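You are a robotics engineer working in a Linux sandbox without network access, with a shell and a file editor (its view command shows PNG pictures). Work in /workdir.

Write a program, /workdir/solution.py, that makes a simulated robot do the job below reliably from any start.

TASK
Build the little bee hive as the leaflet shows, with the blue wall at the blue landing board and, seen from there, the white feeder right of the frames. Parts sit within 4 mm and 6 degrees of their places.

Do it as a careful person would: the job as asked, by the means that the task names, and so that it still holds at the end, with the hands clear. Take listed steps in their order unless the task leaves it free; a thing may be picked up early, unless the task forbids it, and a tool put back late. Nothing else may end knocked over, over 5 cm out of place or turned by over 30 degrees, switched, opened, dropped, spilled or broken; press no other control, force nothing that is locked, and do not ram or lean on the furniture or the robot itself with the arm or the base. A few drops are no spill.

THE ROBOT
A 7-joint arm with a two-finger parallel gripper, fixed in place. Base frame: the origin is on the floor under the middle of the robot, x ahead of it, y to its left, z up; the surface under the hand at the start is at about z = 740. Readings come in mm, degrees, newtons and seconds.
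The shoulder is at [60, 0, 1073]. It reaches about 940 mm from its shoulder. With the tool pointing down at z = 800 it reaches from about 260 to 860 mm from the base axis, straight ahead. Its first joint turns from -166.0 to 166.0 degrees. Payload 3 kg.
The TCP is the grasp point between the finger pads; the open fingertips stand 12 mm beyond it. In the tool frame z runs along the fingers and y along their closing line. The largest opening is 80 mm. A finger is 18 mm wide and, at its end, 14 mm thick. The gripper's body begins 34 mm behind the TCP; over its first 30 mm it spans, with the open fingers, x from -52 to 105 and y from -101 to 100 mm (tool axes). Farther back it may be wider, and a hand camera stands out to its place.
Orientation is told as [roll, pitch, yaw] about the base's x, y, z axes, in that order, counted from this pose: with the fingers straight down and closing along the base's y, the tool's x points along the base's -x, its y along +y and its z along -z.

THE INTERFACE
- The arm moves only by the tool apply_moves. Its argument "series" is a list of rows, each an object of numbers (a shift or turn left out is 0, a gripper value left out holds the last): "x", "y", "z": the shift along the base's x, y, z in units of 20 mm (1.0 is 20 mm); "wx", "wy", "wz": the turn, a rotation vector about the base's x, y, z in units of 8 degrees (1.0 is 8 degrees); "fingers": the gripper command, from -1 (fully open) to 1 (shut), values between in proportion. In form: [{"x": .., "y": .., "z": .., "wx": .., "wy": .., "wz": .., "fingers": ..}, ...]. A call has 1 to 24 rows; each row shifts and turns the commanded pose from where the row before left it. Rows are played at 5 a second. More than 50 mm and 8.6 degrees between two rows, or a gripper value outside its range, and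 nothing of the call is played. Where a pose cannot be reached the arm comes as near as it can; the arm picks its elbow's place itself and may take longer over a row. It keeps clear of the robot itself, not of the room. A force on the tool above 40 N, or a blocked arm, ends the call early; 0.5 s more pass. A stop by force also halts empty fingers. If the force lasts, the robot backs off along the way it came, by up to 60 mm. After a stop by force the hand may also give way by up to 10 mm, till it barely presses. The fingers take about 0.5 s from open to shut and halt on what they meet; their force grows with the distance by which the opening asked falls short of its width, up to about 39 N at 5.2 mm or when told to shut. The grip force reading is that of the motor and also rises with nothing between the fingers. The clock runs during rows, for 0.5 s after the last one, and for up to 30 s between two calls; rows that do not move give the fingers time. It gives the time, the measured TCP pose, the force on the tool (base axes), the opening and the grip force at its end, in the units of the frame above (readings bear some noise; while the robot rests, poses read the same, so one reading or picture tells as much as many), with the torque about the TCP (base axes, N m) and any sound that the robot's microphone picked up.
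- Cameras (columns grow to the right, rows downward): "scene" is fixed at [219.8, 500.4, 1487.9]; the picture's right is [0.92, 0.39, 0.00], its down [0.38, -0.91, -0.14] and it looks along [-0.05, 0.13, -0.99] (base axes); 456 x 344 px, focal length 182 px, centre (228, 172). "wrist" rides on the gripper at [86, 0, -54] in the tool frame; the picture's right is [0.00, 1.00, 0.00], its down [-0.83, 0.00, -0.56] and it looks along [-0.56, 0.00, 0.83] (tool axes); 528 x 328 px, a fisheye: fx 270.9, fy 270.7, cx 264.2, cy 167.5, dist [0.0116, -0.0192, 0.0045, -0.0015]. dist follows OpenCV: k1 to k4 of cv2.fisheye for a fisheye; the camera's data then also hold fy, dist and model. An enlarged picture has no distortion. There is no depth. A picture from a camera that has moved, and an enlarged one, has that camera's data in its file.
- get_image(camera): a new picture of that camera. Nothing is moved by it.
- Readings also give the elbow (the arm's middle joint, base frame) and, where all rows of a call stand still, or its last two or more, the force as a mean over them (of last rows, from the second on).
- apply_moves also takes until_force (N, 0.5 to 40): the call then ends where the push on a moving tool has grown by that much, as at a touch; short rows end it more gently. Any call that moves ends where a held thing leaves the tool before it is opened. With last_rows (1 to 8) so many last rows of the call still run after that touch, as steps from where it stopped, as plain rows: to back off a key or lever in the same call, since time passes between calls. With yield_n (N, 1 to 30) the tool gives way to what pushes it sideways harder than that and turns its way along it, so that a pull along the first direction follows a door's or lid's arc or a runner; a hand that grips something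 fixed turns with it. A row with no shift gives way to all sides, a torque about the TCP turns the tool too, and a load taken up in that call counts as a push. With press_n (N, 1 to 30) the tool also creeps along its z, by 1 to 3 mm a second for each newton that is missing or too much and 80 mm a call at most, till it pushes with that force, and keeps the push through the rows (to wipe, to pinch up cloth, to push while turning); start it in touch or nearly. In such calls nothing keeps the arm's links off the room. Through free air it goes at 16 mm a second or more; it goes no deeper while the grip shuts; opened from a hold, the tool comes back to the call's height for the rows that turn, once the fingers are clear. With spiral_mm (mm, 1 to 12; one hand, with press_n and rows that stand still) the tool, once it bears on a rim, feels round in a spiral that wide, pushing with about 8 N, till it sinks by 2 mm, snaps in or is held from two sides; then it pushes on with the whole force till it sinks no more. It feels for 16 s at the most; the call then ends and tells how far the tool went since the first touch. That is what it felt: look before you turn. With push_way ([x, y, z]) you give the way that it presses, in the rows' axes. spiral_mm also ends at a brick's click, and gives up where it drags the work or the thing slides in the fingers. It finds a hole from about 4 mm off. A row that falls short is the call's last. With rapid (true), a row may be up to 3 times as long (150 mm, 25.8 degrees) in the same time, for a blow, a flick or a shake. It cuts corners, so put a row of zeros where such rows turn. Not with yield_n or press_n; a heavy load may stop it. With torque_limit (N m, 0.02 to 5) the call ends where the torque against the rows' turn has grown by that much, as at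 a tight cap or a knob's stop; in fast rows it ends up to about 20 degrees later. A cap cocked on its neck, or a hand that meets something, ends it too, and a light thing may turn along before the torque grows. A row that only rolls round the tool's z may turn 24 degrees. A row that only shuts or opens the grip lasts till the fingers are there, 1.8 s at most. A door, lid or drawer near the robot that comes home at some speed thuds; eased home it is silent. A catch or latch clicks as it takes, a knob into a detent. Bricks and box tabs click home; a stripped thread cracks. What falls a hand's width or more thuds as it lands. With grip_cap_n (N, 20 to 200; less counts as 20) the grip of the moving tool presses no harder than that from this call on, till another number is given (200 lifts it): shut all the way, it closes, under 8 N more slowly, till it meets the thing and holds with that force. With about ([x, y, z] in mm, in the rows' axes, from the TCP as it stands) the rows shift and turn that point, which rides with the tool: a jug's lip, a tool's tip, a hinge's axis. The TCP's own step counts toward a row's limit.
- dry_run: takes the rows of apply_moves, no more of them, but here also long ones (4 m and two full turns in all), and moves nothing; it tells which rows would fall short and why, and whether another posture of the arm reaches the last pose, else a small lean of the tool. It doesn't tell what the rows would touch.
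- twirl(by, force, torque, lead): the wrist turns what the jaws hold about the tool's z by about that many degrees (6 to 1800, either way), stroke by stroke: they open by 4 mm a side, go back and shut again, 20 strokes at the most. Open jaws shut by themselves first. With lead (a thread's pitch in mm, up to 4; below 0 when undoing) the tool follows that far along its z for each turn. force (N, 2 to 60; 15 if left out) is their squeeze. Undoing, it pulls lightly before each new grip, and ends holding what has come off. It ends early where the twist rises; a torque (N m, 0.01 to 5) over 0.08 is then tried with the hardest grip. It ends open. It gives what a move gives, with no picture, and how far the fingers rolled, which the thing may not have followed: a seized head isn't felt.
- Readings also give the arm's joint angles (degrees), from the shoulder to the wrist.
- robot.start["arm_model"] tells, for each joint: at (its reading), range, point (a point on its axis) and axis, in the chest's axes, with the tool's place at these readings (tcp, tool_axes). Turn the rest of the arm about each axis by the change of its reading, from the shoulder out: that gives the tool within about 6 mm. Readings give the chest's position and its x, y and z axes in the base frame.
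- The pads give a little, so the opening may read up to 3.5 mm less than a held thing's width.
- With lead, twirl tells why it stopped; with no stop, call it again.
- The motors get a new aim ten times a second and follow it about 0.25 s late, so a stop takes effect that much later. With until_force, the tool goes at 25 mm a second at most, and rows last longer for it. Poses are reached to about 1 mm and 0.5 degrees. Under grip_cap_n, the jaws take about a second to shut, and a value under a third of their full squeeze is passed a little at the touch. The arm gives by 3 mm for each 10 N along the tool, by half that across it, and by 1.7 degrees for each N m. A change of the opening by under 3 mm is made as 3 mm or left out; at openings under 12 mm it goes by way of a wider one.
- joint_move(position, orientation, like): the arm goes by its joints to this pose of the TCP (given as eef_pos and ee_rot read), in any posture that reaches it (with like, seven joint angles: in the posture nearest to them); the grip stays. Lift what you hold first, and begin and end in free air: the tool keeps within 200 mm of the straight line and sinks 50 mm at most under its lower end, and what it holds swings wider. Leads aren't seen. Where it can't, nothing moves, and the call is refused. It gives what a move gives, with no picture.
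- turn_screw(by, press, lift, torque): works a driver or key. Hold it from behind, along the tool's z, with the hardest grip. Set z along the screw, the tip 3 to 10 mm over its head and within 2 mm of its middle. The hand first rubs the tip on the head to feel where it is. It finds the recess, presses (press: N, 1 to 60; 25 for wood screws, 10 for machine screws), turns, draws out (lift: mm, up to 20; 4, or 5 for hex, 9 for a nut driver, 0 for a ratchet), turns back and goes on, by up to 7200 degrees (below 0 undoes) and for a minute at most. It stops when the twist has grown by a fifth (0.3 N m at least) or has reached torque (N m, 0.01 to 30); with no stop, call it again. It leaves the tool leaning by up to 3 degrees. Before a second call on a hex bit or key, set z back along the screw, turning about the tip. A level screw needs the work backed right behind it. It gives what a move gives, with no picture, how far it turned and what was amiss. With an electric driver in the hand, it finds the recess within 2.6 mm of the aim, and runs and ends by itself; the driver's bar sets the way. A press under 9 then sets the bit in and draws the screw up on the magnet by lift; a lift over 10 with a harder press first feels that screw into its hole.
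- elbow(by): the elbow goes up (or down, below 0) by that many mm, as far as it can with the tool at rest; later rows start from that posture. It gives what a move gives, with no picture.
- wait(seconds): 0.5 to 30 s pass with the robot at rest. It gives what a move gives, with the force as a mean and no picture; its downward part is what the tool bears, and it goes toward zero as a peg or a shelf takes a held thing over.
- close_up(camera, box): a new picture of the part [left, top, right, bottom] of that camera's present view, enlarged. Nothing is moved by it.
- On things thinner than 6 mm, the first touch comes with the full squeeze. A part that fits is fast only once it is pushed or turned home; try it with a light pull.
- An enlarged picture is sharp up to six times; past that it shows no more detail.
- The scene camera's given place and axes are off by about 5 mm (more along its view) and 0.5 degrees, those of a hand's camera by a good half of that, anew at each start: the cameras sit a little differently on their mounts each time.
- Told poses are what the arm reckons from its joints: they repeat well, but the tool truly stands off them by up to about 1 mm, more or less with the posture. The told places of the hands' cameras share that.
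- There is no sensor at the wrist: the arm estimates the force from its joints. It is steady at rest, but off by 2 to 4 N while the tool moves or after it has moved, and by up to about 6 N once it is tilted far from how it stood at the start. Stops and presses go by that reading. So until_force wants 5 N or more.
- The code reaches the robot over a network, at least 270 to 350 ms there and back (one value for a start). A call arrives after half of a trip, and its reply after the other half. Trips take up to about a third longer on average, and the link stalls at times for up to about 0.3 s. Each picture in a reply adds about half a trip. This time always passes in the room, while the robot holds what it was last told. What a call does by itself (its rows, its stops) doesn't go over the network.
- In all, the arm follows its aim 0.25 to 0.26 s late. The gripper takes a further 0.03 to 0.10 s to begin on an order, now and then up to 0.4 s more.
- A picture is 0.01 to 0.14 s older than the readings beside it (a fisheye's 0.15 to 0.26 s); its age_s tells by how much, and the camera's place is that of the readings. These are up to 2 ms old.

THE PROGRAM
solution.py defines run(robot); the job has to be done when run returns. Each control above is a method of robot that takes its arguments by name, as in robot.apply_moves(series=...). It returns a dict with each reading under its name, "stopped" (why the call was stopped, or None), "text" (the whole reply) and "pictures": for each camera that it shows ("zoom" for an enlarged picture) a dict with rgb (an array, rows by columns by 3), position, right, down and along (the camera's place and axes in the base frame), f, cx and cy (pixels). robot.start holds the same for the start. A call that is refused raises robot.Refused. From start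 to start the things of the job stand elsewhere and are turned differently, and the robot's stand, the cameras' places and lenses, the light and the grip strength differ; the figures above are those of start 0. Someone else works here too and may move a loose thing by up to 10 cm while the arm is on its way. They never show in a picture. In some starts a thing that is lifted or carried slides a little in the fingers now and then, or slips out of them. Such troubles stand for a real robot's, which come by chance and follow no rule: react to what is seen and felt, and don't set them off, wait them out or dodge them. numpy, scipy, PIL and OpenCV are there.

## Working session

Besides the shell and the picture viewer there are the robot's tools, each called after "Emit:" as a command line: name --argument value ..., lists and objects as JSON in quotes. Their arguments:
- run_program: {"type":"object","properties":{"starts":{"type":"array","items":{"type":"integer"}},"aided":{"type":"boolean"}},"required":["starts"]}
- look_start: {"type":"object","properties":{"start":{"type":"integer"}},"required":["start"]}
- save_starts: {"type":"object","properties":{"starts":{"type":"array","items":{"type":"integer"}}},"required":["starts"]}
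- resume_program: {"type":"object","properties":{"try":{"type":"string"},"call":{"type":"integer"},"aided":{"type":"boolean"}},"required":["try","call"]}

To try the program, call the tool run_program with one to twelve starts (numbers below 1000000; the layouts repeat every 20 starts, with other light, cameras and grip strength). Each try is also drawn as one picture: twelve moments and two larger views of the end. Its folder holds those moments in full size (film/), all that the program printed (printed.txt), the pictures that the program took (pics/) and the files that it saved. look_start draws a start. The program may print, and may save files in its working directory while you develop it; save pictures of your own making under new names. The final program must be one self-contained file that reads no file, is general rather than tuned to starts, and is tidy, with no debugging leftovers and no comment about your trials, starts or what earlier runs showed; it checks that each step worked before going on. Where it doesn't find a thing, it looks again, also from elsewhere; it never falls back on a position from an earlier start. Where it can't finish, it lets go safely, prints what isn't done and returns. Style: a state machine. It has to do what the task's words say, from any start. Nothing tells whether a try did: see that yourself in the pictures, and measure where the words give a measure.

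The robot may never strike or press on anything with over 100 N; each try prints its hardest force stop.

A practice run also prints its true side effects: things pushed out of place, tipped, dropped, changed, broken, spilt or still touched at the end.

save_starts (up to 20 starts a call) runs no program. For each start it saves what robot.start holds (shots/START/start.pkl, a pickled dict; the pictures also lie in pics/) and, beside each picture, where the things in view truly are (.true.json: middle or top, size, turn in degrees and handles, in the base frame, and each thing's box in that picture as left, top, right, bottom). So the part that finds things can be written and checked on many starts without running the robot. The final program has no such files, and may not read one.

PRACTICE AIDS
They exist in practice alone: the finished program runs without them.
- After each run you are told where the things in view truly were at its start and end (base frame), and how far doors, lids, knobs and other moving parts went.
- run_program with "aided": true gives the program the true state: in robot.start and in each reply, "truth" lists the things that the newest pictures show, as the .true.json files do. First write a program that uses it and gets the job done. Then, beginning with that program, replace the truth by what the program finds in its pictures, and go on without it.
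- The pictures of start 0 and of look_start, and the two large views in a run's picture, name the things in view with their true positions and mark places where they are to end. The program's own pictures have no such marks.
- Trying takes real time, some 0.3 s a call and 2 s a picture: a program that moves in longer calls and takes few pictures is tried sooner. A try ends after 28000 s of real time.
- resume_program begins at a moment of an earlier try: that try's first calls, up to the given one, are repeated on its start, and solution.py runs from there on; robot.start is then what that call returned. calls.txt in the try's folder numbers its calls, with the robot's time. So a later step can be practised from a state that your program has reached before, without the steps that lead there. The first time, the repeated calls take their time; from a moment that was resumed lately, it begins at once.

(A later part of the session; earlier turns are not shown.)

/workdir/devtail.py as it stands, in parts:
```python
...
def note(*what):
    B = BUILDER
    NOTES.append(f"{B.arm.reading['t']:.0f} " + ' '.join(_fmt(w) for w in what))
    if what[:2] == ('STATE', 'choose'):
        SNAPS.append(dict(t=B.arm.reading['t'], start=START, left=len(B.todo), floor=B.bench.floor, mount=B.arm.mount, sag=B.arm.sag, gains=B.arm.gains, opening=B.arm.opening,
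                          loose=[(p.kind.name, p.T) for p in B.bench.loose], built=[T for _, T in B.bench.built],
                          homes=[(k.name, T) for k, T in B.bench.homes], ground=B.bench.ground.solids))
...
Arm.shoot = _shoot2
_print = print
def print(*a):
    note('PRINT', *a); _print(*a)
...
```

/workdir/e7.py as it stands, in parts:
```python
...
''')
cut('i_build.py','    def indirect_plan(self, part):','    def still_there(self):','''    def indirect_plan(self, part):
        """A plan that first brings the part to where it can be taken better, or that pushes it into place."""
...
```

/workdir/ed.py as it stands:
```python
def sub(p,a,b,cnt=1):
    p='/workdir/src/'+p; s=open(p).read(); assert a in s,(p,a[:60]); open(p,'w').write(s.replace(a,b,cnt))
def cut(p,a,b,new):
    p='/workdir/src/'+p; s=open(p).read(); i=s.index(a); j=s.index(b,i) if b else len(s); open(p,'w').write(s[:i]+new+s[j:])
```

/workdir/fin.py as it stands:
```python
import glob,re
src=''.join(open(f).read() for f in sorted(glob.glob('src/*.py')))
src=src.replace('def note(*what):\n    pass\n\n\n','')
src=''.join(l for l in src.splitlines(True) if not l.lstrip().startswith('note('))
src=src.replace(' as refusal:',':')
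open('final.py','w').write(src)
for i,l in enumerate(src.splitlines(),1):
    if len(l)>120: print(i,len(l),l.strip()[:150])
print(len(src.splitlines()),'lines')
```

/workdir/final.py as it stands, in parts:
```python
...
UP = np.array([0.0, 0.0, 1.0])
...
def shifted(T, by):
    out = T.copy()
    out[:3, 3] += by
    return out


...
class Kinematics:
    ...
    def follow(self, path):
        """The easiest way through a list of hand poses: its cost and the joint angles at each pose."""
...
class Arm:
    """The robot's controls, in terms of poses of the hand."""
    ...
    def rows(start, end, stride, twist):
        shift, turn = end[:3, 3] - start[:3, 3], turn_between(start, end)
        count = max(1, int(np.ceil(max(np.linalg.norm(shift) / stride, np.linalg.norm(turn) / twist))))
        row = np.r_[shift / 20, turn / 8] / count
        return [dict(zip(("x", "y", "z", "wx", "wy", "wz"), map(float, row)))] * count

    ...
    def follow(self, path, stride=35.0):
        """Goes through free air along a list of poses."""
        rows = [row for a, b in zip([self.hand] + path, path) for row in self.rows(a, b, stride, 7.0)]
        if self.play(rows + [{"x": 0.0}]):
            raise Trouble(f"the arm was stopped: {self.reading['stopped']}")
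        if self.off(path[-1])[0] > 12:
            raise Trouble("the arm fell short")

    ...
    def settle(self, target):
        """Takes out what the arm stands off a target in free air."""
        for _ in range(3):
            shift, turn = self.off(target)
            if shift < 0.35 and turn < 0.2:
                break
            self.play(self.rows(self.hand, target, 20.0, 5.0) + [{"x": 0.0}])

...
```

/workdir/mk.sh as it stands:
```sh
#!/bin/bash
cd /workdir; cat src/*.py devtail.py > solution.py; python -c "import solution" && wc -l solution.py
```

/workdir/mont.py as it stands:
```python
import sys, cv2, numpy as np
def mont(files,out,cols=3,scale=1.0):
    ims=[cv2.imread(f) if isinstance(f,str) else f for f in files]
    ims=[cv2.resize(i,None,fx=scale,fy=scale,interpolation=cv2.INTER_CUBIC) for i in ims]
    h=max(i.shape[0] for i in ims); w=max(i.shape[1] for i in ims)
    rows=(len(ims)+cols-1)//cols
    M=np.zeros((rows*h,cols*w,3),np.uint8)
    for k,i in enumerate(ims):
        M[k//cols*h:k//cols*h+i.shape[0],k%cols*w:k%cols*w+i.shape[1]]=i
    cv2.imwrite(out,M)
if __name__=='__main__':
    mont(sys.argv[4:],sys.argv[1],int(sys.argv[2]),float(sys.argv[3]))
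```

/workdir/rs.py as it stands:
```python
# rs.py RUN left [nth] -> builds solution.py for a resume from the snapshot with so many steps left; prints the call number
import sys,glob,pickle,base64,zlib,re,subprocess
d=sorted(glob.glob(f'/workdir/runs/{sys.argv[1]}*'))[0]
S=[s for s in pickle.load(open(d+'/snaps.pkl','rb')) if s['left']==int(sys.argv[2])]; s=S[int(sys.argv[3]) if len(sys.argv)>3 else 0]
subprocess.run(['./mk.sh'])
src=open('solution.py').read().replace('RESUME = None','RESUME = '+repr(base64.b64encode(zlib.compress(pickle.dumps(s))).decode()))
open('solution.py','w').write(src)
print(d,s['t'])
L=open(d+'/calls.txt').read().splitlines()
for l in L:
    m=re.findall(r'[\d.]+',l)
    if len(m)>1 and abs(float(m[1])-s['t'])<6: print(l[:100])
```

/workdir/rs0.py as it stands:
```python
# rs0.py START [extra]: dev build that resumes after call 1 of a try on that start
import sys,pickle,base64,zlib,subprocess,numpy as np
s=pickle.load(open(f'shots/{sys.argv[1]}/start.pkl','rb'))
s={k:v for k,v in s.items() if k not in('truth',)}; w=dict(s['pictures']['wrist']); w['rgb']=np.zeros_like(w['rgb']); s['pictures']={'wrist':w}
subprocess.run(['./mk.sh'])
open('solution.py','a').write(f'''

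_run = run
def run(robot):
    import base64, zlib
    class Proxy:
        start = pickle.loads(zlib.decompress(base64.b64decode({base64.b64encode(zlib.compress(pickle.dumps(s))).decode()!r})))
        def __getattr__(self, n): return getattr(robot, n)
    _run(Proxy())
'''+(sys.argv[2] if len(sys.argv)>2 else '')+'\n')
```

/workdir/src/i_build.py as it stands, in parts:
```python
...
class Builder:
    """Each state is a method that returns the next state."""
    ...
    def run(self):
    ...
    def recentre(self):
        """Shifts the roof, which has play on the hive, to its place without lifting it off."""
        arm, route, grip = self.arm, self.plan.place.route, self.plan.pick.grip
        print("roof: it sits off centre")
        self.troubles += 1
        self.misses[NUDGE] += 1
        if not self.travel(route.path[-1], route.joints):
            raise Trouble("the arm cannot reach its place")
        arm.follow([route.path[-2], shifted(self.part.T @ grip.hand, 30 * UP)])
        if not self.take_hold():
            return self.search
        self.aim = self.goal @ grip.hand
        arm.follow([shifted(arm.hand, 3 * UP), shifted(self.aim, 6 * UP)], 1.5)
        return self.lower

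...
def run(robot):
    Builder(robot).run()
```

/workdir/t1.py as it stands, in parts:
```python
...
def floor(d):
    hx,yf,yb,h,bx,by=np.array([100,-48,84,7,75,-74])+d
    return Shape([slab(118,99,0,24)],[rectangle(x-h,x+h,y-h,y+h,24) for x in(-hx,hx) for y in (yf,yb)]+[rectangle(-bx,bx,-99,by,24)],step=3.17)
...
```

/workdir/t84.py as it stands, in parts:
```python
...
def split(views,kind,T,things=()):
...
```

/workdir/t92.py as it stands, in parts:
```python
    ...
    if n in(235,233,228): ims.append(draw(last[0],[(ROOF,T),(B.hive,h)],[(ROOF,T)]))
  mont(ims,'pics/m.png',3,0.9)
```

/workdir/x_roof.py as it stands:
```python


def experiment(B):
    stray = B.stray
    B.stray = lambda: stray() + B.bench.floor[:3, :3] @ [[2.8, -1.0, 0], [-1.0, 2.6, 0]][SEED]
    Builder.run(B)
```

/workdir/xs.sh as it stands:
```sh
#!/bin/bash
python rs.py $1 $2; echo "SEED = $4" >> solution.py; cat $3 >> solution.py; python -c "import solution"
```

Emit:
resume_program --try "031_start115" --call 641

```text
start 115: the program ran to its end; ended at 1285 s after 83 calls; force stops 1, the hardest at 40 N; side effects: none; picture: runs/051_start115/film.png
truly, at the start (base frame, mm): hive floor board middle [435.0, -418.0, 752.0], turned -93.0 degrees; corner post middle [593.0, -310.0, 807.0], turned -90.0 degrees; corner post middle [593.0, -370.0, 807.0], turned 0.0 degrees; corner post middle [593.0, -430.0, 807.0], turned -90.0 degrees; corner post middle [593.0, -490.0, 807.0], turned 0.0 degrees; end wall middle [284.0, -120.0, 798.0], turned -90.0 degrees; end wall middle [330.0, -120.0, 798.0], turned -90.0 degrees; notched wall middle [376.0, -120.0, 798.0], turned -90.0 degrees; entrance wall middle [422.0, -120.0, 798.0], turned -90.0 degrees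; comb frame middle [553.0, -16.0, 796.0], turned -90.0 degrees; comb frame middle [553.0, -63.0, 796.0], turned -90.0 degrees; comb frame middle [553.0, -110.0, 796.0], turned -90.0 degrees; comb frame middle [553.0, -157.0, 796.0], turned -90.0 degrees; syrup feeder middle [675.0, -203.0, 784.0], turned -176.0 degrees; entrance block middle [236.0, -257.0, 752.0], turned 86.0 degrees; crown board middle [359.0, -702.0, 751.0], turned -80.0 degrees
truly, at the end (base frame, mm): hive floor board middle [435.0, -418.0, 752.0], turned -93.0 degrees; corner post middle [510.0, -523.0, 807.0], turned -93.0 degrees; corner post middle [378.0, -515.0, 808.0], turned 177.0 degrees; end wall middle [443.0, -519.0, 816.0], turned -3.0 degrees; hive roof middle [450.0, -420.0, 904.0], turned 87.0 degrees; leaflet middle [827.0, -380.0, 873.0], turned -90.0 degrees
roof: it sits off centre
roof: it sits off centre
The hive is built.
t=1285 cpu=4 shots=9
```

```bash
cd /workdir && cut -c1-150 runs/051*/notes.txt | tr '\n' '~' | sed 's/~   shot \([0-9]*\)/ #\1/g' | tr '~' '\n'
```

```text
0 STATE start
1154 STATE choose
1154 plan roof slide 1.42 1.11 [50.,3.,89.5] 20. 0.
1154 STATE approach
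1158 leg [-24.09,10.82,-31.05,118.3,28.19,60.2,-154.05] #0
1164 there 0.87 [0.05,0.23,-0.] -0.08 #1
1167 there 0.85 [-0.09,0.33,-0.] 0.09
1167 STATE grasp
1174 gap False 25.2 [2.12,0.86] [4.,-0.2,3.4]
1174 STATE slide
1183 STATE choose
1183 plan roof build 1.24 0.03 [0.,0.,85.5] 28. 0.
1183 STATE approach
1185 leg [-31.13,9.31,-27.61,118.34,12.57,56.14,-149.05] #2
1192 there 0.89 [0.73,1.,-0.] 0.32 #3
1195 there 0.8 [1.,-0.09,-0.] -0.07
1195 STATE grasp
1204 gap False 21.9 [0.45,0.15] [3.,0.2,0.8]
1204 STATE lift
1210 STATE carry
1210 leg [-55.34,2.79,5.01,109.76,-6.55,70.54,-41.2]
1216 STATE align #4 #5
1220 held 0.97 [0.62,-0.51,-1.3] 0.22 False
1220 STATE enter
1220 stray [-0.33,-0.35,-0.]
1228 entry [0.,0.] True 17.54 [1.1,-2.2,-2.] [0.07,-0.13,0.07]
1228 STATE lower
1230 slide False 4.14 [1.7,-0.1,-2.3] [-0.25,0.,0.19]
1232 seat True -0.06 [1.8,-1.,-0.8] [0.01,0.06,0.27]
1232 STATE release
1238 STATE verify #6
1238 verify False 0.88 [-2.48,1.25,-1.64] -0.32
1238 STATE recentre
1238 PRINT roof: it sits off centre
1247 gap False 21.9 [0.34,0.31] [-0.5,-1.5,1.6]
1250 STATE lower
1251 slide False 4.34 [2.3,0.1,-1.4] [0.12,0.01,0.]
1253 seat True -1.76 [1.4,1.4,2.4] [-0.3,0.04,0.15]
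1253 STATE release
1259 STATE verify #7
1259 verify False 0.85 [-2.33,0.12,-1.71] -0.42
1259 STATE recentre
1259 PRINT roof: it sits off centre
1271 gap False 21.9 [1.1,0.41] [0.2,-0.5,2.3]
1274 STATE lower
1275 slide False 4.44 [-0.3,-0.7,-2.6] [0.04,-0.25,0.05]
1278 seat True -1.26 [2.2,1.3,-3.7] [-0.14,0.17,0.19]
1278 STATE release
1283 STATE verify #8
1283 verify False 0.85 [-0.41,0.12,-1.58] 0.
1283 STATE advance
1283 STATE withdraw
1285 STATE report
1285 PRINT The hive is built.
```

```bash
cd /workdir && grep -i "stop" runs/051*/calls.txt | head; echo; grep -i "stop" runs/031_start115/calls.txt | head -30; cat runs/031_start115/printed.txt; head -3 runs/051*/calls.txt; tail -3 runs/051*/calls.txt
```

```text
post: the arm was stopped: stopped in row 4: the held thing left the tool; the commanded pose is now the measured one
The hive is built.
t=1239 cpu=126 shots=148
1 1.1 s apply_moves
2 1.4 s get_image
3 5.6 s joint_move
722 1283.1 s apply_moves
723 1283.5 s close_up
724 1285.2 s apply_moves
```

```bash
cd /workdir && grep -n "True" runs/031_start115/notes.txt | grep -v "seat\|verify\|held" | cut -c1-150 | head -20; ls runs/051*/ ; grep -c . runs/051*/notes.txt; grep -n "refused\|stopped" runs/031_start115/notes.txt | cut -c1-120
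```

```text
118:237 entry [0.,0.] True 15.65 [1.5,0.5,2.] [0.05,0.19,0.08]
120:239 slide True 14.55 [-0.1,-1.8,-1.3] [0.33,0.15,0.]
210:418 entry [0.,0.] True 16.04 [0.1,0.7,-0.2] [-0.02,-0.07,-0.04]
calls.txt
film
film.png
notes.txt
pics
printed.txt
shots.pkl
snaps.pkl
solution.py
63
30:75 refused it found no way there; nothing moved [311.9,-111.,1047.74] [-21.4,-35.3,-2.3,153.,-1.,82.3,1.3] [330.09,-2
65:147 refused it found no way there; nothing moved [218.6,-231.1,1044.14] [-53.4,-33.9,-2.1,152.6,-0.7,81.4,1.1] [301.9
145:291 PRINT post: the arm was stopped: stopped in row 4: the held thing left the tool; the commanded pose is now the m
```

```bash
cd /workdir && printf 'def run(robot):\n    robot.wait(seconds=0.5)\n' > solution.py
```

```text
(no output)
```

Emit:
resume_program --try "031_start115" --call 641

```text
start 115: the program ran to its end; ended at 1156 s after 1 calls; force stops 0; side effects: none; picture: runs/052_start115/film.png
truly, at the start (base frame, mm): hive floor board middle [435.0, -418.0, 752.0], turned -93.0 degrees; corner post middle [593.0, -310.0, 807.0], turned -90.0 degrees; corner post middle [593.0, -370.0, 807.0], turned 0.0 degrees; corner post middle [593.0, -430.0, 807.0], turned -90.0 degrees; corner post middle [593.0, -490.0, 807.0], turned 0.0 degrees; end wall middle [284.0, -120.0, 798.0], turned -90.0 degrees; end wall middle [330.0, -120.0, 798.0], turned -90.0 degrees; notched wall middle [376.0, -120.0, 798.0], turned -90.0 degrees; entrance wall middle [422.0, -120.0, 798.0], turned -90.0 degrees; comb frame middle [553.0, -16.0, 796.0], turned -90.0 degrees; comb frame middle [553.0, -63.0, 796.0], turned -90.0 degrees; comb frame middle [553.0, -110.0, 796.0], turned -90.0 degrees; comb frame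 middle [553.0, -157.0, 796.0], turned -90.0 degrees; syrup feeder middle [675.0, -203.0, 784.0], turned -176.0 degrees; entrance block middle [236.0, -257.0, 752.0], turned 86.0 degrees; crown board middle [359.0, -702.0, 751.0], turned -80.0 degrees
truly, at the end (base frame, mm): hive floor board middle [435.0, -418.0, 752.0], turned -93.0 degrees; corner post middle [510.0, -523.0, 807.0], turned -93.0 degrees; corner post middle [378.0, -516.0, 807.0], turned 177.0 degrees; end wall middle [444.0, -519.0, 816.0], turned -4.0 degrees; crown board middle [450.0, -420.0, 880.0], turned -93.0 degrees; cork bung middle [450.0, -421.0, 890.0], turned 151.0 degrees; hive roof middle [608.0, -694.0, 785.0], turned -93.0 degrees; leaflet middle [827.0, -380.0, 873.0], turned -90.0 degrees
```

```bash
cd /workdir && python - <<'E'
s=open('devtail.py').read()
s=s.replace("_print = print\n","""_play = Arm.play
def _play2(self, rows, **o):
    r = _play(self, rows, **o)
    if r and ('until_force' not in o or '40' in self.reading['stopped']): note('STOP', self.reading['stopped'], str(rows[0]), str(o))
    elif r: note('stop', self.reading['stopped'][:110])
    return r
Arm.play = _play2
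_print = print
""")
open('devtail.py','w').write(s)
E
./xs.sh 031_start115 1 x_roof.py 0 >/dev/null
```

```text
(no output)
```

Emit:
resume_program --try "031_start115" --call 641

```text
start 115: the program ran to its end; ended at 1266 s after 70 calls; force stops 0; side effects: none; picture: runs/053_start115/film.png
truly, at the start (base frame, mm): hive floor board middle [435.0, -418.0, 752.0], turned -93.0 degrees; corner post middle [593.0, -310.0, 807.0], turned -90.0 degrees; corner post middle [593.0, -370.0, 807.0], turned 0.0 degrees; corner post middle [593.0, -430.0, 807.0], turned -90.0 degrees; corner post middle [593.0, -490.0, 807.0], turned 0.0 degrees; end wall middle [284.0, -120.0, 798.0], turned -90.0 degrees; end wall middle [330.0, -120.0, 798.0], turned -90.0 degrees; notched wall middle [376.0, -120.0, 798.0], turned -90.0 degrees; entrance wall middle [422.0, -120.0, 798.0], turned -90.0 degrees; comb frame middle [553.0, -16.0, 796.0], turned -90.0 degrees; comb frame middle [553.0, -63.0, 796.0], turned -90.0 degrees; comb frame middle [553.0, -110.0, 796.0], turned -90.0 degrees; comb frame middle [553.0, -157.0, 796.0], turned -90.0 degrees; syrup feeder middle [675.0, -203.0, 784.0], turned -176.0 degrees; entrance block middle [236.0, -257.0, 752.0], turned 86.0 degrees; crown board middle [359.0, -702.0, 751.0], turned -80.0 degrees
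truly, at the end (base frame, mm): hive floor board middle [435.0, -418.0, 752.0], turned -93.0 degrees; corner post middle [510.0, -523.0, 808.0], turned -93.0 degrees; corner post middle [378.0, -516.0, 807.0], turned 177.0 degrees; end wall middle [444.0, -520.0, 816.0], turned -3.0 degrees; hive roof middle [450.0, -419.0, 904.0], turned 86.0 degrees; leaflet middle [827.0, -380.0, 873.0], turned -90.0 degrees
roof: it sits off centre
The hive is built.
t=1266 cpu=4 shots=8
```

```bash
cd /workdir && grep -i -A1 "stop" runs/053*/notes.txt | cut -c1-330
```

```text
1235 stop stopped in row 7: the force on the tool changed by as much as was asked; the commanded pose now lies on the ro
1235 seat True 0.34 [1.2,-0.2,-2.6] [-0.11,-0.03,-0.04]
--
1259 stop stopped in row 10: the force on the tool changed by as much as was asked; the commanded pose now lies on the r
1259 seat True -1.56 [1.1,-1.1,-0.5] [-0.1,0.16,0.07]
```

```bash
cd /workdir && python - <<'E'
from ed import *
sub('i_build.py',"""        arm.follow([shifted(arm.hand, 3 * UP), shifted(self.aim, 6 * UP)], 1.5)
""","""        arm.follow([shifted(arm.hand, 4 * UP), shifted(self.aim, 7 * UP)], 1.5)
        arm.settle(shifted(self.aim, 7 * UP))
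""")
E
cat > x_roof.py <<'E'


def experiment(B):
    lower, advance, count = B.lower, B.advance, [0]
    offsets = [[2.8, -1.0, 0], [-1.0, 2.6, 0], [-2.8, 0, 0], [2.0, 2.0, 0], [0, -2.8, 0]]
    def again():
        if count[0] >= len(offsets): return advance()
        B.misses, B.troubles = Counter(), 0
        def off():
            B.lower = lower; B.aim = shifted(B.aim, B.bench.floor[:3, :3] @ offsets[count[0]]); count[0] += 1; note('OFFSET', offsets[count[0] - 1])
            B.misses = Counter(); B.arm.settle(shifted(B.aim, 7 * UP)); return lower()
        B.lower = off
        return B.recentre
    B.advance = again
    Builder.run(B)
E
./xs.sh 031_start115 1 x_roof.py 0 >/dev/null
```

```text
(no output)
```

Emit:
resume_program --try "031_start115" --call 641

```text
start 115: the program ran to its end; ended at 1557 s after 270 calls; force stops 0; side effects: none; picture: runs/054_start115/film.png
truly, at the start (base frame, mm): hive floor board middle [435.0, -418.0, 752.0], turned -93.0 degrees; corner post middle [593.0, -310.0, 807.0], turned -90.0 degrees; corner post middle [593.0, -370.0, 807.0], turned 0.0 degrees; corner post middle [593.0, -430.0, 807.0], turned -90.0 degrees; corner post middle [593.0, -490.0, 807.0], turned 0.0 degrees; end wall middle [284.0, -120.0, 798.0], turned -90.0 degrees; end wall middle [330.0, -120.0, 798.0], turned -90.0 degrees; notched wall middle [376.0, -120.0, 798.0], turned -90.0 degrees; entrance wall middle [422.0, -120.0, 798.0], turned -90.0 degrees; comb frame middle [553.0, -16.0, 796.0], turned -90.0 degrees; comb frame middle [553.0, -63.0, 796.0], turned -90.0 degrees; comb frame middle [553.0, -110.0, 796.0], turned -90.0 degrees; comb frame middle [553.0, -157.0, 796.0], turned -90.0 degrees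; syrup feeder middle [675.0, -203.0, 784.0], turned -176.0 degrees; entrance block middle [236.0, -257.0, 752.0], turned 86.0 degrees; crown board middle [359.0, -702.0, 751.0], turned -80.0 degrees
truly, at the end (base frame, mm): hive floor board middle [435.0, -418.0, 752.0], turned -93.0 degrees; corner post middle [510.0, -523.0, 807.0], turned -93.0 degrees; corner post middle [378.0, -516.0, 807.0], turned 177.0 degrees; end wall middle [444.0, -519.0, 816.0], turned -3.0 degrees; hive roof middle [450.0, -419.0, 903.0], turned 87.0 degrees; leaflet middle [827.0, -380.0, 873.0], turned -90.0 degrees
roof: the arm was stopped: stopped in row 10: the held thing left the tool; the commanded pose is now the measured one
roof: it sits off centre
roof: it sits off centre
roof: it sits off centre
roof: it sits off centre
roof: it sits off centre
roof: it sits off centre
roof: it sits off centre
roof: it sits off centre
roof: it sits off centre
The hive is built.
t=1557 cpu=8 shots=22
```

```bash
cd /workdir && grep "STOP\|verify [TF]\|OFFSET\|seat \|entry" runs/054*/notes.txt | cut -c1-230
```

```text
1212 STOP stopped in row 10: the held thing left the tool; the commanded pose is now the measured one {'x': 0.01038789217845257, 'y': -0.009387554240571815, 'z': 1.139056789105067, 'wx': -0.0002720820317002612, 'wy': -0.0062052231
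1280 entry [0.,0.] False 15.74 [3.6,-0.6,-2.3] [-0.07,0.29,0.08]
1285 seat True -0.96 [3.5,-1.5,-1.6] [0.14,0.15,0.01]
1290 verify False 0.85 [1.74,-0.05,-1.28] 0.23
1309 OFFSET [2.8,-1.,0.]
1316 seat True -0.26 [2.3,-0.6,-0.8] [-0.01,0.1,0.08]
1322 verify False 0.86 [3.57,-0.94,-1.18] -0.02
1344 seat True -1.16 [2.5,-1.5,-1.2] [-0.06,0.22,0.14]
1350 verify False 0.85 [0.64,0.56,-1.27] 0.08
1368 OFFSET [-1.,2.6,0.]
1375 seat True 0.14 [0.7,-0.8,-0.1] [0.09,0.07,0.07]
1380 verify False 0.85 [-0.27,3.04,-1.22] -0.07
1403 seat True -1.26 [3.1,0.1,-2.2] [-0.23,0.13,0.09]
1408 verify False 0.85 [1.26,0.94,-1.17] -0.08
1426 OFFSET [-2.8,0.,0.]
1433 seat True 5.94 [2.5,-0.4,-1.] [-0.02,0.21,0.08]
1439 verify False 0.85 [-1.85,-0.33,-1.19] -0.05
1457 OFFSET [2.,2.,0.]
1463 seat True 0.24 [3.1,0.6,-1.] [-0.12,0.12,0.03]
1468 verify False 0.85 [-0.55,2.16,-1.04] -0.02
1491 seat True -0.86 [2.5,0.7,-0.8] [-0.17,0.01,0.1]
1496 verify False 0.86 [0.05,0.17,-1.24] 0.21
1514 OFFSET [0.,-2.8,0.]
1522 seat True 0.24 [2.3,-1.1,0.2] [0.12,0.05,0.06]
1527 verify False 0.85 [-0.02,-2.79,-1.23] 0.04
1550 seat True -0.86 [2.1,-1.2,-1.3] [0.05,0.07,0.08]
1555 verify False 0.85 [-0.12,0.1,-1.31] -0.09
```

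```bash
cd /workdir && python fin.py && cp final.py solution.py && python -c "import solution" && cp final.py final_055.py && rm -rf src_055 && cp -r src src_055 && grep -n "note(\|open(\|pickle" solution.py; python -m pyflakes solution.py 2>/dev/null | head
```

```text
2121 lines
```

Emit:
run_program --starts '[237,238,239,240,241,242,243,244,245,246,247,252]'

```text
start 237: the program ran to its end; ended at 1761 s after 930 calls; force stops 0; side effects: mh bung on the floor; picture: runs/055_start237/film.png
truly, at the start (base frame, mm): hive floor board middle [558.0, 264.0, 752.0], turned -45.0 degrees; corner post middle [603.0, 448.0, 807.0], turned -45.0 degrees; corner post middle [646.0, 405.0, 807.0], turned 45.0 degrees; corner post middle [688.0, 363.0, 807.0], turned -45.0 degrees; corner post middle [730.0, 320.0, 807.0], turned 45.0 degrees; end wall middle [250.0, 363.0, 798.0], turned -45.0 degrees; end wall middle [283.0, 396.0, 798.0], turned -45.0 degrees; notched wall middle [315.0, 429.0, 798.0], turned -45.0 degrees; entrance wall middle [348.0, 461.0, 798.0], turned -45.0 degrees; comb frame middle [367.0, 627.0, 796.0], turned -45.0 degrees; comb frame middle [400.0, 594.0, 796.0], turned -45.0 degrees; comb frame middle [433.0, 561.0, 796.0], turned -45.0 degrees; comb frame middle [467.0, 528.0, 796.0], turned -45.0 degrees; syrup feeder middle [500.0, 494.0, 798.0], turned -45.0 degrees; entrance block middle [344.0, 302.0, 752.0], turned 3.0 degrees; crown board middle [686.0, 26.0, 751.0], turned -44.0 degrees
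truly, at the end (base frame, mm): hive floor board middle [558.0, 265.0, 752.0], turned -45.0 degrees; corner post middle [592.0, 158.0, 807.0], turned -135.0 degrees; corner post middle [544.0, 393.0, 808.0], turned 45.0 degrees; corner post middle [686.0, 252.0, 807.0], turned -45.0 degrees; corner post middle [451.0, 300.0, 807.0], turned 135.0 degrees; end wall middle [498.0, 347.0, 816.0], turned -135.0 degrees; end wall middle [639.0, 205.0, 816.0], turned -135.0 degrees; entrance wall middle [521.0, 230.0, 816.0], turned 135.0 degrees; comb frame middle [592.0, 250.0, 823.0], turned -45.0 degrees; comb frame middle [517.0, 327.0, 823.0], turned 135.0 degrees; comb frame middle [541.0, 301.0, 823.0], turned -45.0 degrees; comb frame middle [568.0, 276.0, 823.0], turned -45.0 degrees; syrup feeder middle [619.0, 225.0, 825.0], turned -45.0 degrees; entrance block middle [517.0, 226.0, 776.0], turned -46.0 degrees; crown board middle [568.0, 276.0, 880.0], turned -45.0 degrees; cork bung middle [527.0, -37.0, 15.0], turned 59.0 degrees
plug: the arm was stopped: stopped in row 7: the held thing left the tool; the commanded pose is now the measured one
plug: the arm was stopped: stopped in row 9: the held thing left the tool; the commanded pose is now the measured one
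plug: the arm was stopped: stopped in row 9: the held thing left the tool; the commanded pose is now the measured one
plug: it is not to be seen
plug: it is not to be seen
plug: it is not to be seen
plug: it is not to be seen
plug: it is not to be seen
plug: it is not to be seen
plug: it is not to be seen
plug: it is not to be seen
plug: it is not to be seen
plug: it is not to be seen
plug: it is not to be seen
Not done: plug, roof

start 238: the program ran to its end; ended at 1536 s after 850 calls; force stops 0; side effects: none; picture: runs/055_start238/film.png
truly, at the start (base frame, mm): hive floor board middle [330.0, 551.0, 752.0], turned -3.0 degrees; corner post middle [260.0, 693.0, 807.0], turned 0.0 degrees; corner post middle [320.0, 693.0, 807.0], turned 90.0 degrees; corner post middle [380.0, 693.0, 807.0], turned 0.0 degrees; corner post middle [440.0, 693.0, 807.0], turned 90.0 degrees; end wall middle [70.0, 384.0, 798.0], turned 0.0 degrees; end wall middle [70.0, 430.0, 798.0], turned 0.0 degrees; notched wall middle [70.0, 476.0, 798.0], turned 0.0 degrees; entrance wall middle [70.0, 522.0, 798.0], turned 0.0 degrees; comb frame middle [-34.0, 653.0, 796.0], turned 0.0 degrees; comb frame middle [13.0, 653.0, 796.0], turned 0.0 degrees; comb frame middle [60.0, 653.0, 796.0], turned 0.0 degrees; comb frame middle [107.0, 653.0, 796.0], turned 0.0 degrees; syrup feeder middle [154.0, 653.0, 798.0], turned 0.0 degrees; entrance block middle [498.0, 452.0, 752.0], turned 30.0 degrees; crown board middle [676.0, 423.0, 751.0], turned 0.0 degrees
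truly, at the end (base frame, mm): hive floor board middle [329.0, 551.0, 752.0], turned -3.0 degrees; hive roof middle [331.0, 568.0, 903.0], turned -3.0 degrees; leaflet middle [232.0, 881.0, 873.0], turned -11.0 degrees
entrance block: it has moved
entrance block: the fingers did not get hold of it
entrance block: the fingers did not get hold of it
entrance block: the fingers did not get hold of it
entrance block: the fingers did not get hold of it
entrance block: the fingers did not get hold of it
entrance block: the fingers did not get hold of it
entrance block: the fingers did not get hold of it
roof: it sits off centre
The hive is built.

start 239: the program ran to its end; ended at 1155 s after 676 calls; force stops 0; side effects: none; picture: runs/055_start239/film.png
truly, at the start (base frame, mm): hive floor board middle [333.0, 470.0, 752.0], turned 91.0 degrees; corner post middle [210.0, 643.0, 807.0], turned 0.0 degrees; corner post middle [270.0, 643.0, 807.0], turned 90.0 degrees; corner post middle [330.0, 643.0, 807.0], turned 0.0 degrees; corner post middle [390.0, 643.0, 807.0], turned 90.0 degrees; end wall middle [20.0, 334.0, 798.0], turned 0.0 degrees; end wall middle [20.0, 380.0, 798.0], turned 0.0 degrees; notched wall middle [20.0, 426.0, 798.0], turned 0.0 degrees; entrance wall middle [20.0, 472.0, 798.0], turned 0.0 degrees; comb frame middle [-84.0, 603.0, 796.0], turned 0.0 degrees; comb frame middle [-37.0, 603.0, 796.0], turned 0.0 degrees; comb frame middle [10.0, 603.0, 796.0], turned 0.0 degrees; comb frame middle [57.0, 603.0, 796.0], turned 0.0 degrees; syrup feeder middle [104.0, 603.0, 798.0], turned 0.0 degrees; entrance block middle [139.0, 368.0, 752.0], turned 156.0 degrees; crown board middle [587.0, 378.0,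 751.0], turned -7.0 degrees
truly, at the end (base frame, mm): hive floor board middle [333.0, 470.0, 752.0], turned 91.0 degrees; hive roof middle [317.0, 468.0, 903.0], turned -88.0 degrees; leaflet middle [222.0, 832.0, 873.0], turned 11.0 degrees
The hive is built.

start 240: the program ran to its end; ended at 1090 s after 641 calls; force stops 0; side effects: none; picture: runs/055_start240/film.png
truly, at the start (base frame, mm): hive floor board middle [274.0, 540.0, 752.0], turned 91.0 degrees; corner post middle [210.0, 693.0, 807.0], turned 0.0 degrees; corner post middle [270.0, 693.0, 807.0], turned 90.0 degrees; corner post middle [330.0, 693.0, 807.0], turned 0.0 degrees; corner post middle [390.0, 693.0, 807.0], turned 90.0 degrees; end wall middle [20.0, 384.0, 798.0], turned 0.0 degrees; end wall middle [20.0, 430.0, 798.0], turned 0.0 degrees; notched wall middle [20.0, 476.0, 798.0], turned 0.0 degrees; entrance wall middle [20.0, 522.0, 798.0], turned 0.0 degrees; comb frame middle [-84.0, 653.0, 796.0], turned 0.0 degrees; comb frame middle [-37.0, 653.0, 796.0], turned 0.0 degrees; comb frame middle [10.0, 653.0, 796.0], turned 0.0 degrees; comb frame middle [57.0, 653.0, 796.0], turned 0.0 degrees; syrup feeder middle [104.0, 653.0, 798.0], turned 0.0 degrees; entrance block middle [432.0, 463.0, 752.0], turned 56.0 degrees; crown board middle [607.0, 436.0, 751.0], turned -4.0 degrees
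truly, at the end (base frame, mm): hive floor board middle [274.0, 540.0, 752.0], turned 91.0 degrees; hive roof middle [258.0, 540.0, 903.0], turned 91.0 degrees; leaflet middle [219.0, 896.0, 873.0], turned 5.0 degrees
The hive is built.

start 241: the program ran to its end; ended at 1075 s after 614 calls; force stops 0; side effects: none; picture: runs/055_start241/film.png
truly, at the start (base frame, mm): hive floor board middle [415.0, -302.0, 752.0], turned -88.0 degrees; corner post middle [593.0, -210.0, 807.0], turned -90.0 degrees; corner post middle [593.0, -270.0, 807.0], turned 0.0 degrees; corner post middle [593.0, -330.0, 807.0], turned -90.0 degrees; corner post middle [593.0, -390.0, 807.0], turned 0.0 degrees; end wall middle [284.0, -20.0, 798.0], turned -90.0 degrees; end wall middle [330.0, -20.0, 798.0], turned -90.0 degrees; notched wall middle [376.0, -20.0, 798.0], turned -90.0 degrees; entrance wall middle [422.0, -20.0, 798.0], turned -90.0 degrees; comb frame middle [553.0, 84.0, 796.0], turned -90.0 degrees; comb frame middle [553.0, 37.0, 796.0], turned -90.0 degrees; comb frame middle [553.0, -10.0, 796.0], turned -90.0 degrees; comb frame middle [553.0, -57.0, 796.0], turned -90.0 degrees; syrup feeder middle [553.0, -104.0, 798.0], turned -90.0 degrees; entrance block middle [268.0, -378.0, 752.0], turned -131.0 degrees; crown board middle [368.0, -623.0, 751.0], turned -87.0 degrees
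truly, at the end (base frame, mm): hive floor board middle [414.0, -301.0, 752.0], turned -88.0 degrees; entrance block middle [358.0, -303.0, 776.0], turned -88.0 degrees; hive roof middle [429.0, -301.0, 903.0], turned -89.0 degrees; leaflet middle [818.0, -294.0, 873.0], turned -91.0 degrees
frame: it slipped out of the fingers
The hive is built.

start 242: the program ran to its end; ended at 1606 s after 904 calls; force stops 0; side effects: none; picture: runs/055_start242/film.png
truly, at the start (base frame, mm): hive floor board middle [365.0, 520.0, 752.0], turned -5.0 degrees; corner post middle [260.0, 693.0, 807.0], turned 0.0 degrees; corner post middle [320.0, 693.0, 807.0], turned 90.0 degrees; corner post middle [380.0, 693.0, 807.0], turned 0.0 degrees; corner post middle [440.0, 693.0, 807.0], turned 90.0 degrees; end wall middle [70.0, 384.0, 798.0], turned 0.0 degrees; end wall middle [70.0, 430.0, 798.0], turned 0.0 degrees; notched wall middle [70.0, 476.0, 798.0], turned 0.0 degrees; entrance wall middle [70.0, 522.0, 798.0], turned 0.0 degrees; comb frame middle [-34.0, 653.0, 796.0], turned 0.0 degrees; comb frame middle [13.0, 653.0, 796.0], turned 0.0 degrees; comb frame middle [60.0, 653.0, 796.0], turned 0.0 degrees; comb frame middle [107.0, 653.0, 796.0], turned 0.0 degrees; syrup feeder middle [154.0, 653.0, 798.0], turned 0.0 degrees; entrance block middle [188.0, 421.0, 752.0], turned -65.0 degrees; crown board middle [692.0, 484.0, 751.0], turned -12.0 degrees
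truly, at the end (base frame, mm): hive roof middle [368.0, 535.0, 903.0], turned 174.0 degrees; leaflet middle [239.0, 909.0, 873.0], turned 0.0 degrees
post: it has moved
entrance block: the arm was stopped: the held thing left the tool; the commanded pose is now the measured one
entrance block: the arm fell short
entrance block: the arm fell short
entrance block: the arm fell short
frame: the arm was stopped: stopped in row 6: the held thing left the tool; the commanded pose is now the measured one
feeder: the arm was stopped: the held thing left the tool; the commanded pose is now the measured one
The hive is built.

start 243: the program ran to its end; ended at 1109 s after 628 calls; force stops 0; side effects: none; picture: runs/055_start243/film.png
truly, at the start (base frame, mm): hive floor board middle [444.0, -332.0, 752.0], turned -87.0 degrees; corner post middle [593.0, -260.0, 807.0], turned -90.0 degrees; corner post middle [593.0, -320.0, 807.0], turned 0.0 degrees; corner post middle [593.0, -380.0, 807.0], turned -90.0 degrees; corner post middle [593.0, -440.0, 807.0], turned 0.0 degrees; end wall middle [284.0, -70.0, 798.0], turned -90.0 degrees; end wall middle [330.0, -70.0, 798.0], turned -90.0 degrees; notched wall middle [376.0, -70.0, 798.0], turned -90.0 degrees; entrance wall middle [422.0, -70.0, 798.0], turned -90.0 degrees; comb frame middle [553.0, 34.0, 796.0], turned -90.0 degrees; comb frame middle [553.0, -13.0, 796.0], turned -90.0 degrees; comb frame middle [553.0, -60.0, 796.0], turned -90.0 degrees; comb frame middle [553.0, -107.0, 796.0], turned -90.0 degrees; syrup feeder middle [553.0, -154.0, 798.0], turned -90.0 degrees; entrance block middle [262.0, -294.0, 752.0], turned 85.0 degrees; crown board middle [387.0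, -628.0, 751.0], turned -102.0 degrees
truly, at the end (base frame, mm): hive floor board middle [444.0, -332.0, 752.0], turned -87.0 degrees; hive roof middle [459.0, -330.0, 903.0], turned 93.0 degrees; leaflet middle [812.0, -239.0, 873.0], turned -87.0 degrees
The hive is built.

start 244: the program ran to its end; ended at 1588 s after 903 calls; force stops 0; side effects: none; picture: runs/055_start244/film.png
truly, at the start (base frame, mm): hive floor board middle [438.0, -400.0, 752.0], turned -90.0 degrees; corner post middle [593.0, -310.0, 807.0], turned -90.0 degrees; corner post middle [593.0, -370.0, 807.0], turned 0.0 degrees; corner post middle [593.0, -430.0, 807.0], turned -90.0 degrees; corner post middle [593.0, -490.0, 807.0], turned 0.0 degrees; end wall middle [284.0, -120.0, 798.0], turned -90.0 degrees; end wall middle [330.0, -120.0, 798.0], turned -90.0 degrees; notched wall middle [376.0, -120.0, 798.0], turned -90.0 degrees; entrance wall middle [422.0, -120.0, 798.0], turned -90.0 degrees; comb frame middle [553.0, -16.0, 796.0], turned -90.0 degrees; comb frame middle [553.0, -63.0, 796.0], turned -90.0 degrees; comb frame middle [553.0, -110.0, 796.0], turned -90.0 degrees; comb frame middle [553.0, -157.0, 796.0], turned -90.0 degrees; syrup feeder middle [553.0, -204.0, 798.0], turned -90.0 degrees; entrance block middle [308.0, -242.0, 752.0], turned 82.0 degrees; crown board middle [343.0, -697.0, 751.0], turned -100.0 degrees
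truly, at the end (base frame, mm): hive floor board middle [438.0, -398.0, 752.0], turned -90.0 degrees; corner post middle [387.0, -298.0, 807.0], turned 90.0 degrees; corner post middle [519.0, -498.0, 807.0], turned -90.0 degrees; corner post middle [387.0, -498.0, 807.0], turned -180.0 degrees; end wall middle [453.0, -498.0, 816.0], turned 0.0 degrees; entrance wall middle [387.0, -398.0, 816.0], turned -90.0 degrees; entrance block middle [382.0, -398.0, 776.0], turned -90.0 degrees; hive roof middle [454.0, -396.0, 903.0], turned -91.0 degrees; leaflet middle [807.0, -283.0, 873.0], turned -95.0 degrees
notched wall: it has moved
end wall: the arm was stopped: stopped in row 7: the held thing left the tool; the commanded pose is now the measured one
plug: it is not to be seen
plug: it is not to be seen
plug: it is not to be seen
plug: it is not to be seen
plug: it is not to be seen
plug: it is not to be seen
plug: it is not to be seen
plug: it is not to be seen
The hive is built.

start 245: the program ran to its end; ended at 1065 s after 631 calls; force stops 0; side effects: none; picture: runs/055_start245/film.png
truly, at the start (base frame, mm): hive floor board middle [354.0, 455.0, 752.0], turned -2.0 degrees; corner post middle [260.0, 643.0, 807.0], turned 0.0 degrees; corner post middle [320.0, 643.0, 807.0], turned 90.0 degrees; corner post middle [380.0, 643.0, 807.0], turned 0.0 degrees; corner post middle [440.0, 643.0, 807.0], turned 90.0 degrees; end wall middle [70.0, 334.0, 798.0], turned 0.0 degrees; end wall middle [70.0, 380.0, 798.0], turned 0.0 degrees; notched wall middle [70.0, 426.0, 798.0], turned 0.0 degrees; entrance wall middle [70.0, 472.0, 798.0], turned 0.0 degrees; comb frame middle [-34.0, 603.0, 796.0], turned 0.0 degrees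; comb frame middle [13.0, 603.0, 796.0], turned 0.0 degrees; comb frame middle [60.0, 603.0, 796.0], turned 0.0 degrees; comb frame middle [107.0, 603.0, 796.0], turned 0.0 degrees; syrup feeder middle [214.0, 689.0, 784.0], turned -180.0 degrees; entrance block middle [282.0, 314.0, 752.0], turned -3.0 degrees; crown board middle [670.0, 395.0, 751.0], turned -1.0 degrees
truly, at the end (base frame, mm): hive roof middle [354.0, 468.0, 903.0], turned -2.0 degrees
post: it has moved
post: it has moved
The hive is built.

start 246: the program ran to its end; ended at 1547 s after 841 calls; force stops 0; side effects: none; picture: runs/055_start246/film.png
truly, at the start (base frame, mm): hive floor board middle [475.0, 446.0, 752.0], turned -49.0 degrees; corner post middle [532.0, 589.0, 807.0], turned -45.0 degrees; corner post middle [575.0, 547.0, 807.0], turned 45.0 degrees; corner post middle [617.0, 504.0, 807.0], turned -45.0 degrees; corner post middle [660.0, 462.0, 807.0], turned 45.0 degrees; end wall middle [180.0, 505.0, 798.0], turned -45.0 degrees; end wall middle [212.0, 537.0, 798.0], turned -45.0 degrees; notched wall middle [245.0, 570.0, 798.0], turned -45.0 degrees; entrance wall middle [277.0, 602.0, 798.0], turned -45.0 degrees; comb frame middle [296.0, 769.0, 796.0], turned -45.0 degrees; comb frame middle [330.0, 735.0, 796.0], turned -45.0 degrees; comb frame middle [363.0, 702.0, 796.0], turned -45.0 degrees; comb frame middle [396.0, 669.0, 796.0], turned -45.0 degrees; syrup feeder middle [429.0, 636.0, 798.0], turned -45.0 degrees; entrance block middle [277.0, 418.0, 752.0], turned 32.0 degrees; crown board middle [648.0, 102.0, 751.0], turned -46.0 degrees
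truly, at the end (base frame, mm): hive floor board middle [475.0, 446.0, 752.0], turned -49.0 degrees; corner post middle [472.0, 575.0, 807.0], turned 41.0 degrees; corner post middle [502.0, 337.0, 807.0], turned -139.0 degrees; corner post middle [371.0, 489.0, 807.0], turned 131.0 degrees; end wall middle [422.0, 533.0, 816.0], turned 41.0 degrees; entrance wall middle [436.0, 414.0, 816.0], turned -49.0 degrees; entrance block middle [432.0, 411.0, 776.0], turned -49.0 degrees; hive roof middle [487.0, 456.0, 903.0], turned 131.0 degrees; leaflet middle [747.0, 705.0, 873.0], turned -45.0 degrees
post: the arm was stopped: stopped in row 11: the held thing left the tool; the commanded pose is now the measured one
post: the hive is not where it was
end wall: it has moved
entrance block: the arm cannot reach its place
roof: it sits off centre
The hive is built.

start 247: the program ran to its end; ended at 1142 s after 670 calls; force stops 0; side effects: none; picture: runs/055_start247/film.png
truly, at the start (base frame, mm): hive floor board middle [558.0, 364.0, 752.0], turned -48.0 degrees; corner post middle [603.0, 519.0, 807.0], turned -45.0 degrees; corner post middle [645.0, 476.0, 807.0], turned 45.0 degrees; corner post middle [688.0, 434.0, 807.0], turned -45.0 degrees; corner post middle [730.0, 391.0, 807.0], turned 45.0 degrees; end wall middle [250.0, 434.0, 798.0], turned -45.0 degrees; end wall middle [283.0, 467.0, 798.0], turned -45.0 degrees; notched wall middle [315.0, 499.0, 798.0], turned -45.0 degrees; entrance wall middle [348.0, 532.0, 798.0], turned -45.0 degrees; comb frame middle [367.0, 698.0, 796.0], turned -45.0 degrees; comb frame middle [400.0, 665.0, 796.0], turned -45.0 degrees; comb frame middle [433.0, 632.0, 796.0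], turned -45.0 degrees; comb frame middle [466.0, 598.0, 796.0], turned -45.0 degrees; syrup feeder middle [500.0, 565.0, 798.0], turned -45.0 degrees; entrance block middle [407.0, 261.0, 752.0], turned -106.0 degrees; crown board middle [771.0, 27.0, 751.0], turned 110.0 degrees
truly, at the end (base frame, mm): hive floor board middle [557.0, 364.0, 752.0], turned -48.0 degrees; corner post middle [551.0, 492.0, 807.0], turned 42.0 degrees; corner post middle [453.0, 404.0, 807.0], turned 132.0 degrees; end wall middle [502.0, 448.0, 816.0], turned -138.0 degrees; hive roof middle [568.0, 374.0, 903.0], turned 132.0 degrees; leaflet middle [818.0, 634.0, 873.0], turned -45.0 degrees
roof: it has moved
roof: it has moved
The hive is built.

start 252: the program ran to its end; ended at 1253 s after 701 calls; force stops 0; side effects: none; picture: runs/055_start252/film.png
truly, at the start (base frame, mm): hive floor board middle [327.0, 606.0, 752.0], turned 0.0 degrees; corner post middle [210.0, 743.0, 807.0], turned 0.0 degrees; corner post middle [270.0, 743.0, 807.0], turned 90.0 degrees; corner post middle [330.0, 743.0, 807.0], turned 0.0 degrees; corner post middle [390.0, 743.0, 807.0], turned 90.0 degrees; end wall middle [20.0, 434.0, 798.0], turned 0.0 degrees; end wall middle [20.0, 480.0, 798.0], turned 0.0 degrees; notched wall middle [20.0, 526.0, 798.0], turned 0.0 degrees; entrance wall middle [20.0, 572.0, 798.0], turned 0.0 degrees; comb frame middle [-84.0, 703.0, 796.0], turned 0.0 degrees; comb frame middle [-37.0, 703.0, 796.0], turned 0.0 degrees; comb frame middle [10.0, 703.0, 796.0], turned 0.0 degrees; comb frame middle [57.0, 703.0, 796.0], turned 0.0 degrees; syrup feeder middle [104.0, 703.0, 798.0], turned 0.0 degrees; entrance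 block middle [331.0, 450.0, 752.0], turned 2.0 degrees; crown board middle [598.0, 470.0, 751.0], turned 4.0 degrees
truly, at the end (base frame, mm): hive roof middle [326.0, 619.0, 903.0], turned -180.0 degrees; leaflet middle [419.0, 955.0, 873.0], turned 1.0 degrees
plug: it has moved
The hive is built.
```

```bash
cd /workdir; cat > fv.py <<'E'
# fv.py RUN 'range of zoom pictures' cols w : montage of a final run's own pictures
import sys,glob,cv2,numpy as np
from mont import mont
d=sorted(glob.glob(f'/workdir/runs/{sys.argv[1]}*'))[0]
F=sorted(glob.glob(d+'/pics/*_zoom.png'),key=lambda f:int(f.split('/')[-1].split('_')[0])); print(len(F))
w=int(sys.argv[4]); ims=[]
for i in eval(sys.argv[2]):
    if i>=len(F): break
    im=cv2.imread(F[i]); im=cv2.resize(im,(w,w*3//4),interpolation=cv2.INTER_AREA); cv2.putText(im,f"{i} c{F[i].split('/')[-1].split('_')[0]}",(3,12),0,0.45,(0,255,255),1); ims.append(im)
mont(ims,'pics/m.png',int(sys.argv[3]),1.0)
E
python fv.py 055_start244 'range(0,70)' 10 150
```

```text
248
```

View /workdir/pics/m.png

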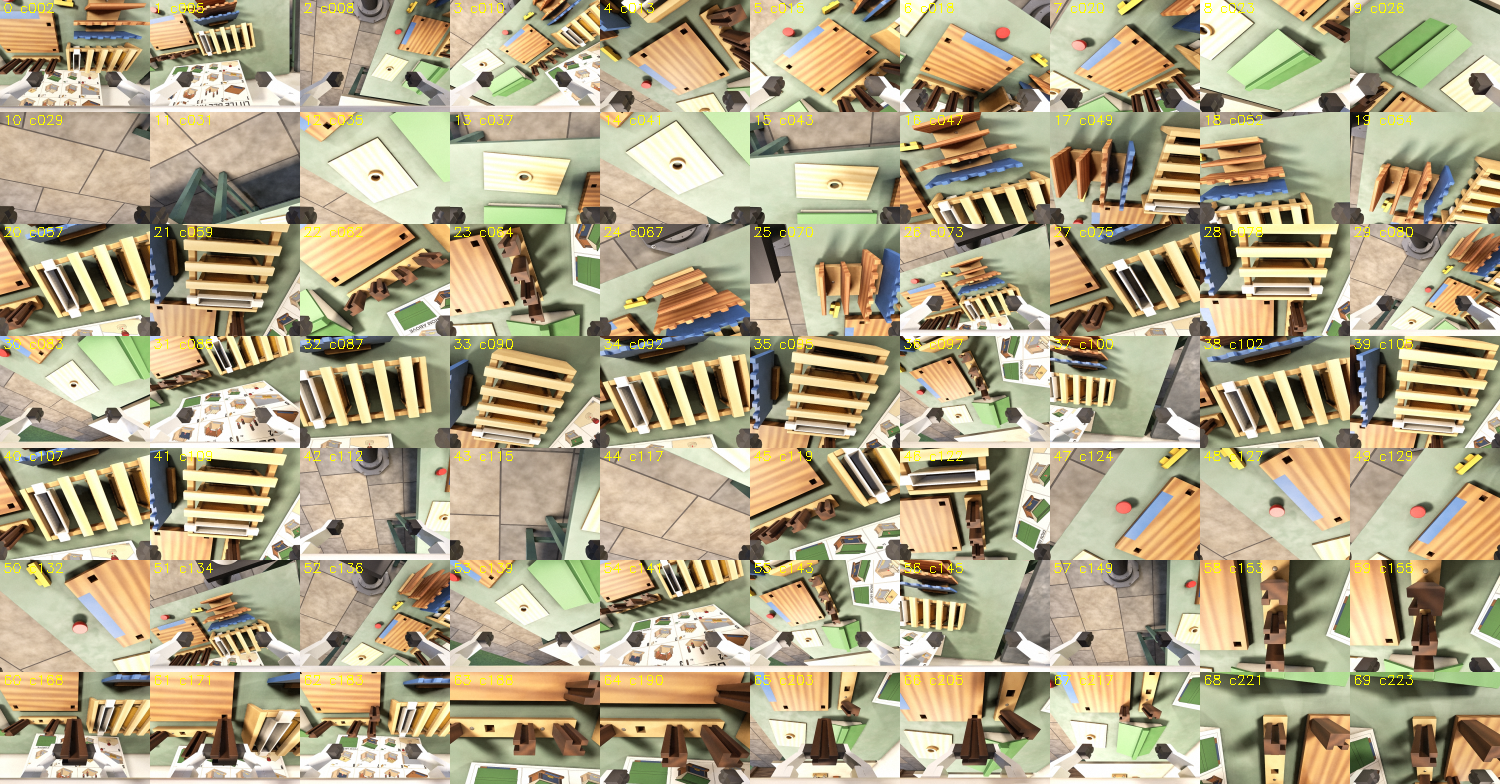

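Emit:
save_starts --starts '[244]'

```text
shots/244: start.pkl, pics/000_scene.true.json, pics/000_wrist.true.json
```

```bash
cd /workdir && python rs0.py 244 "Builder.choose = lambda self: None" && python -c "import solution"
```

```text
2215 solution.py
```

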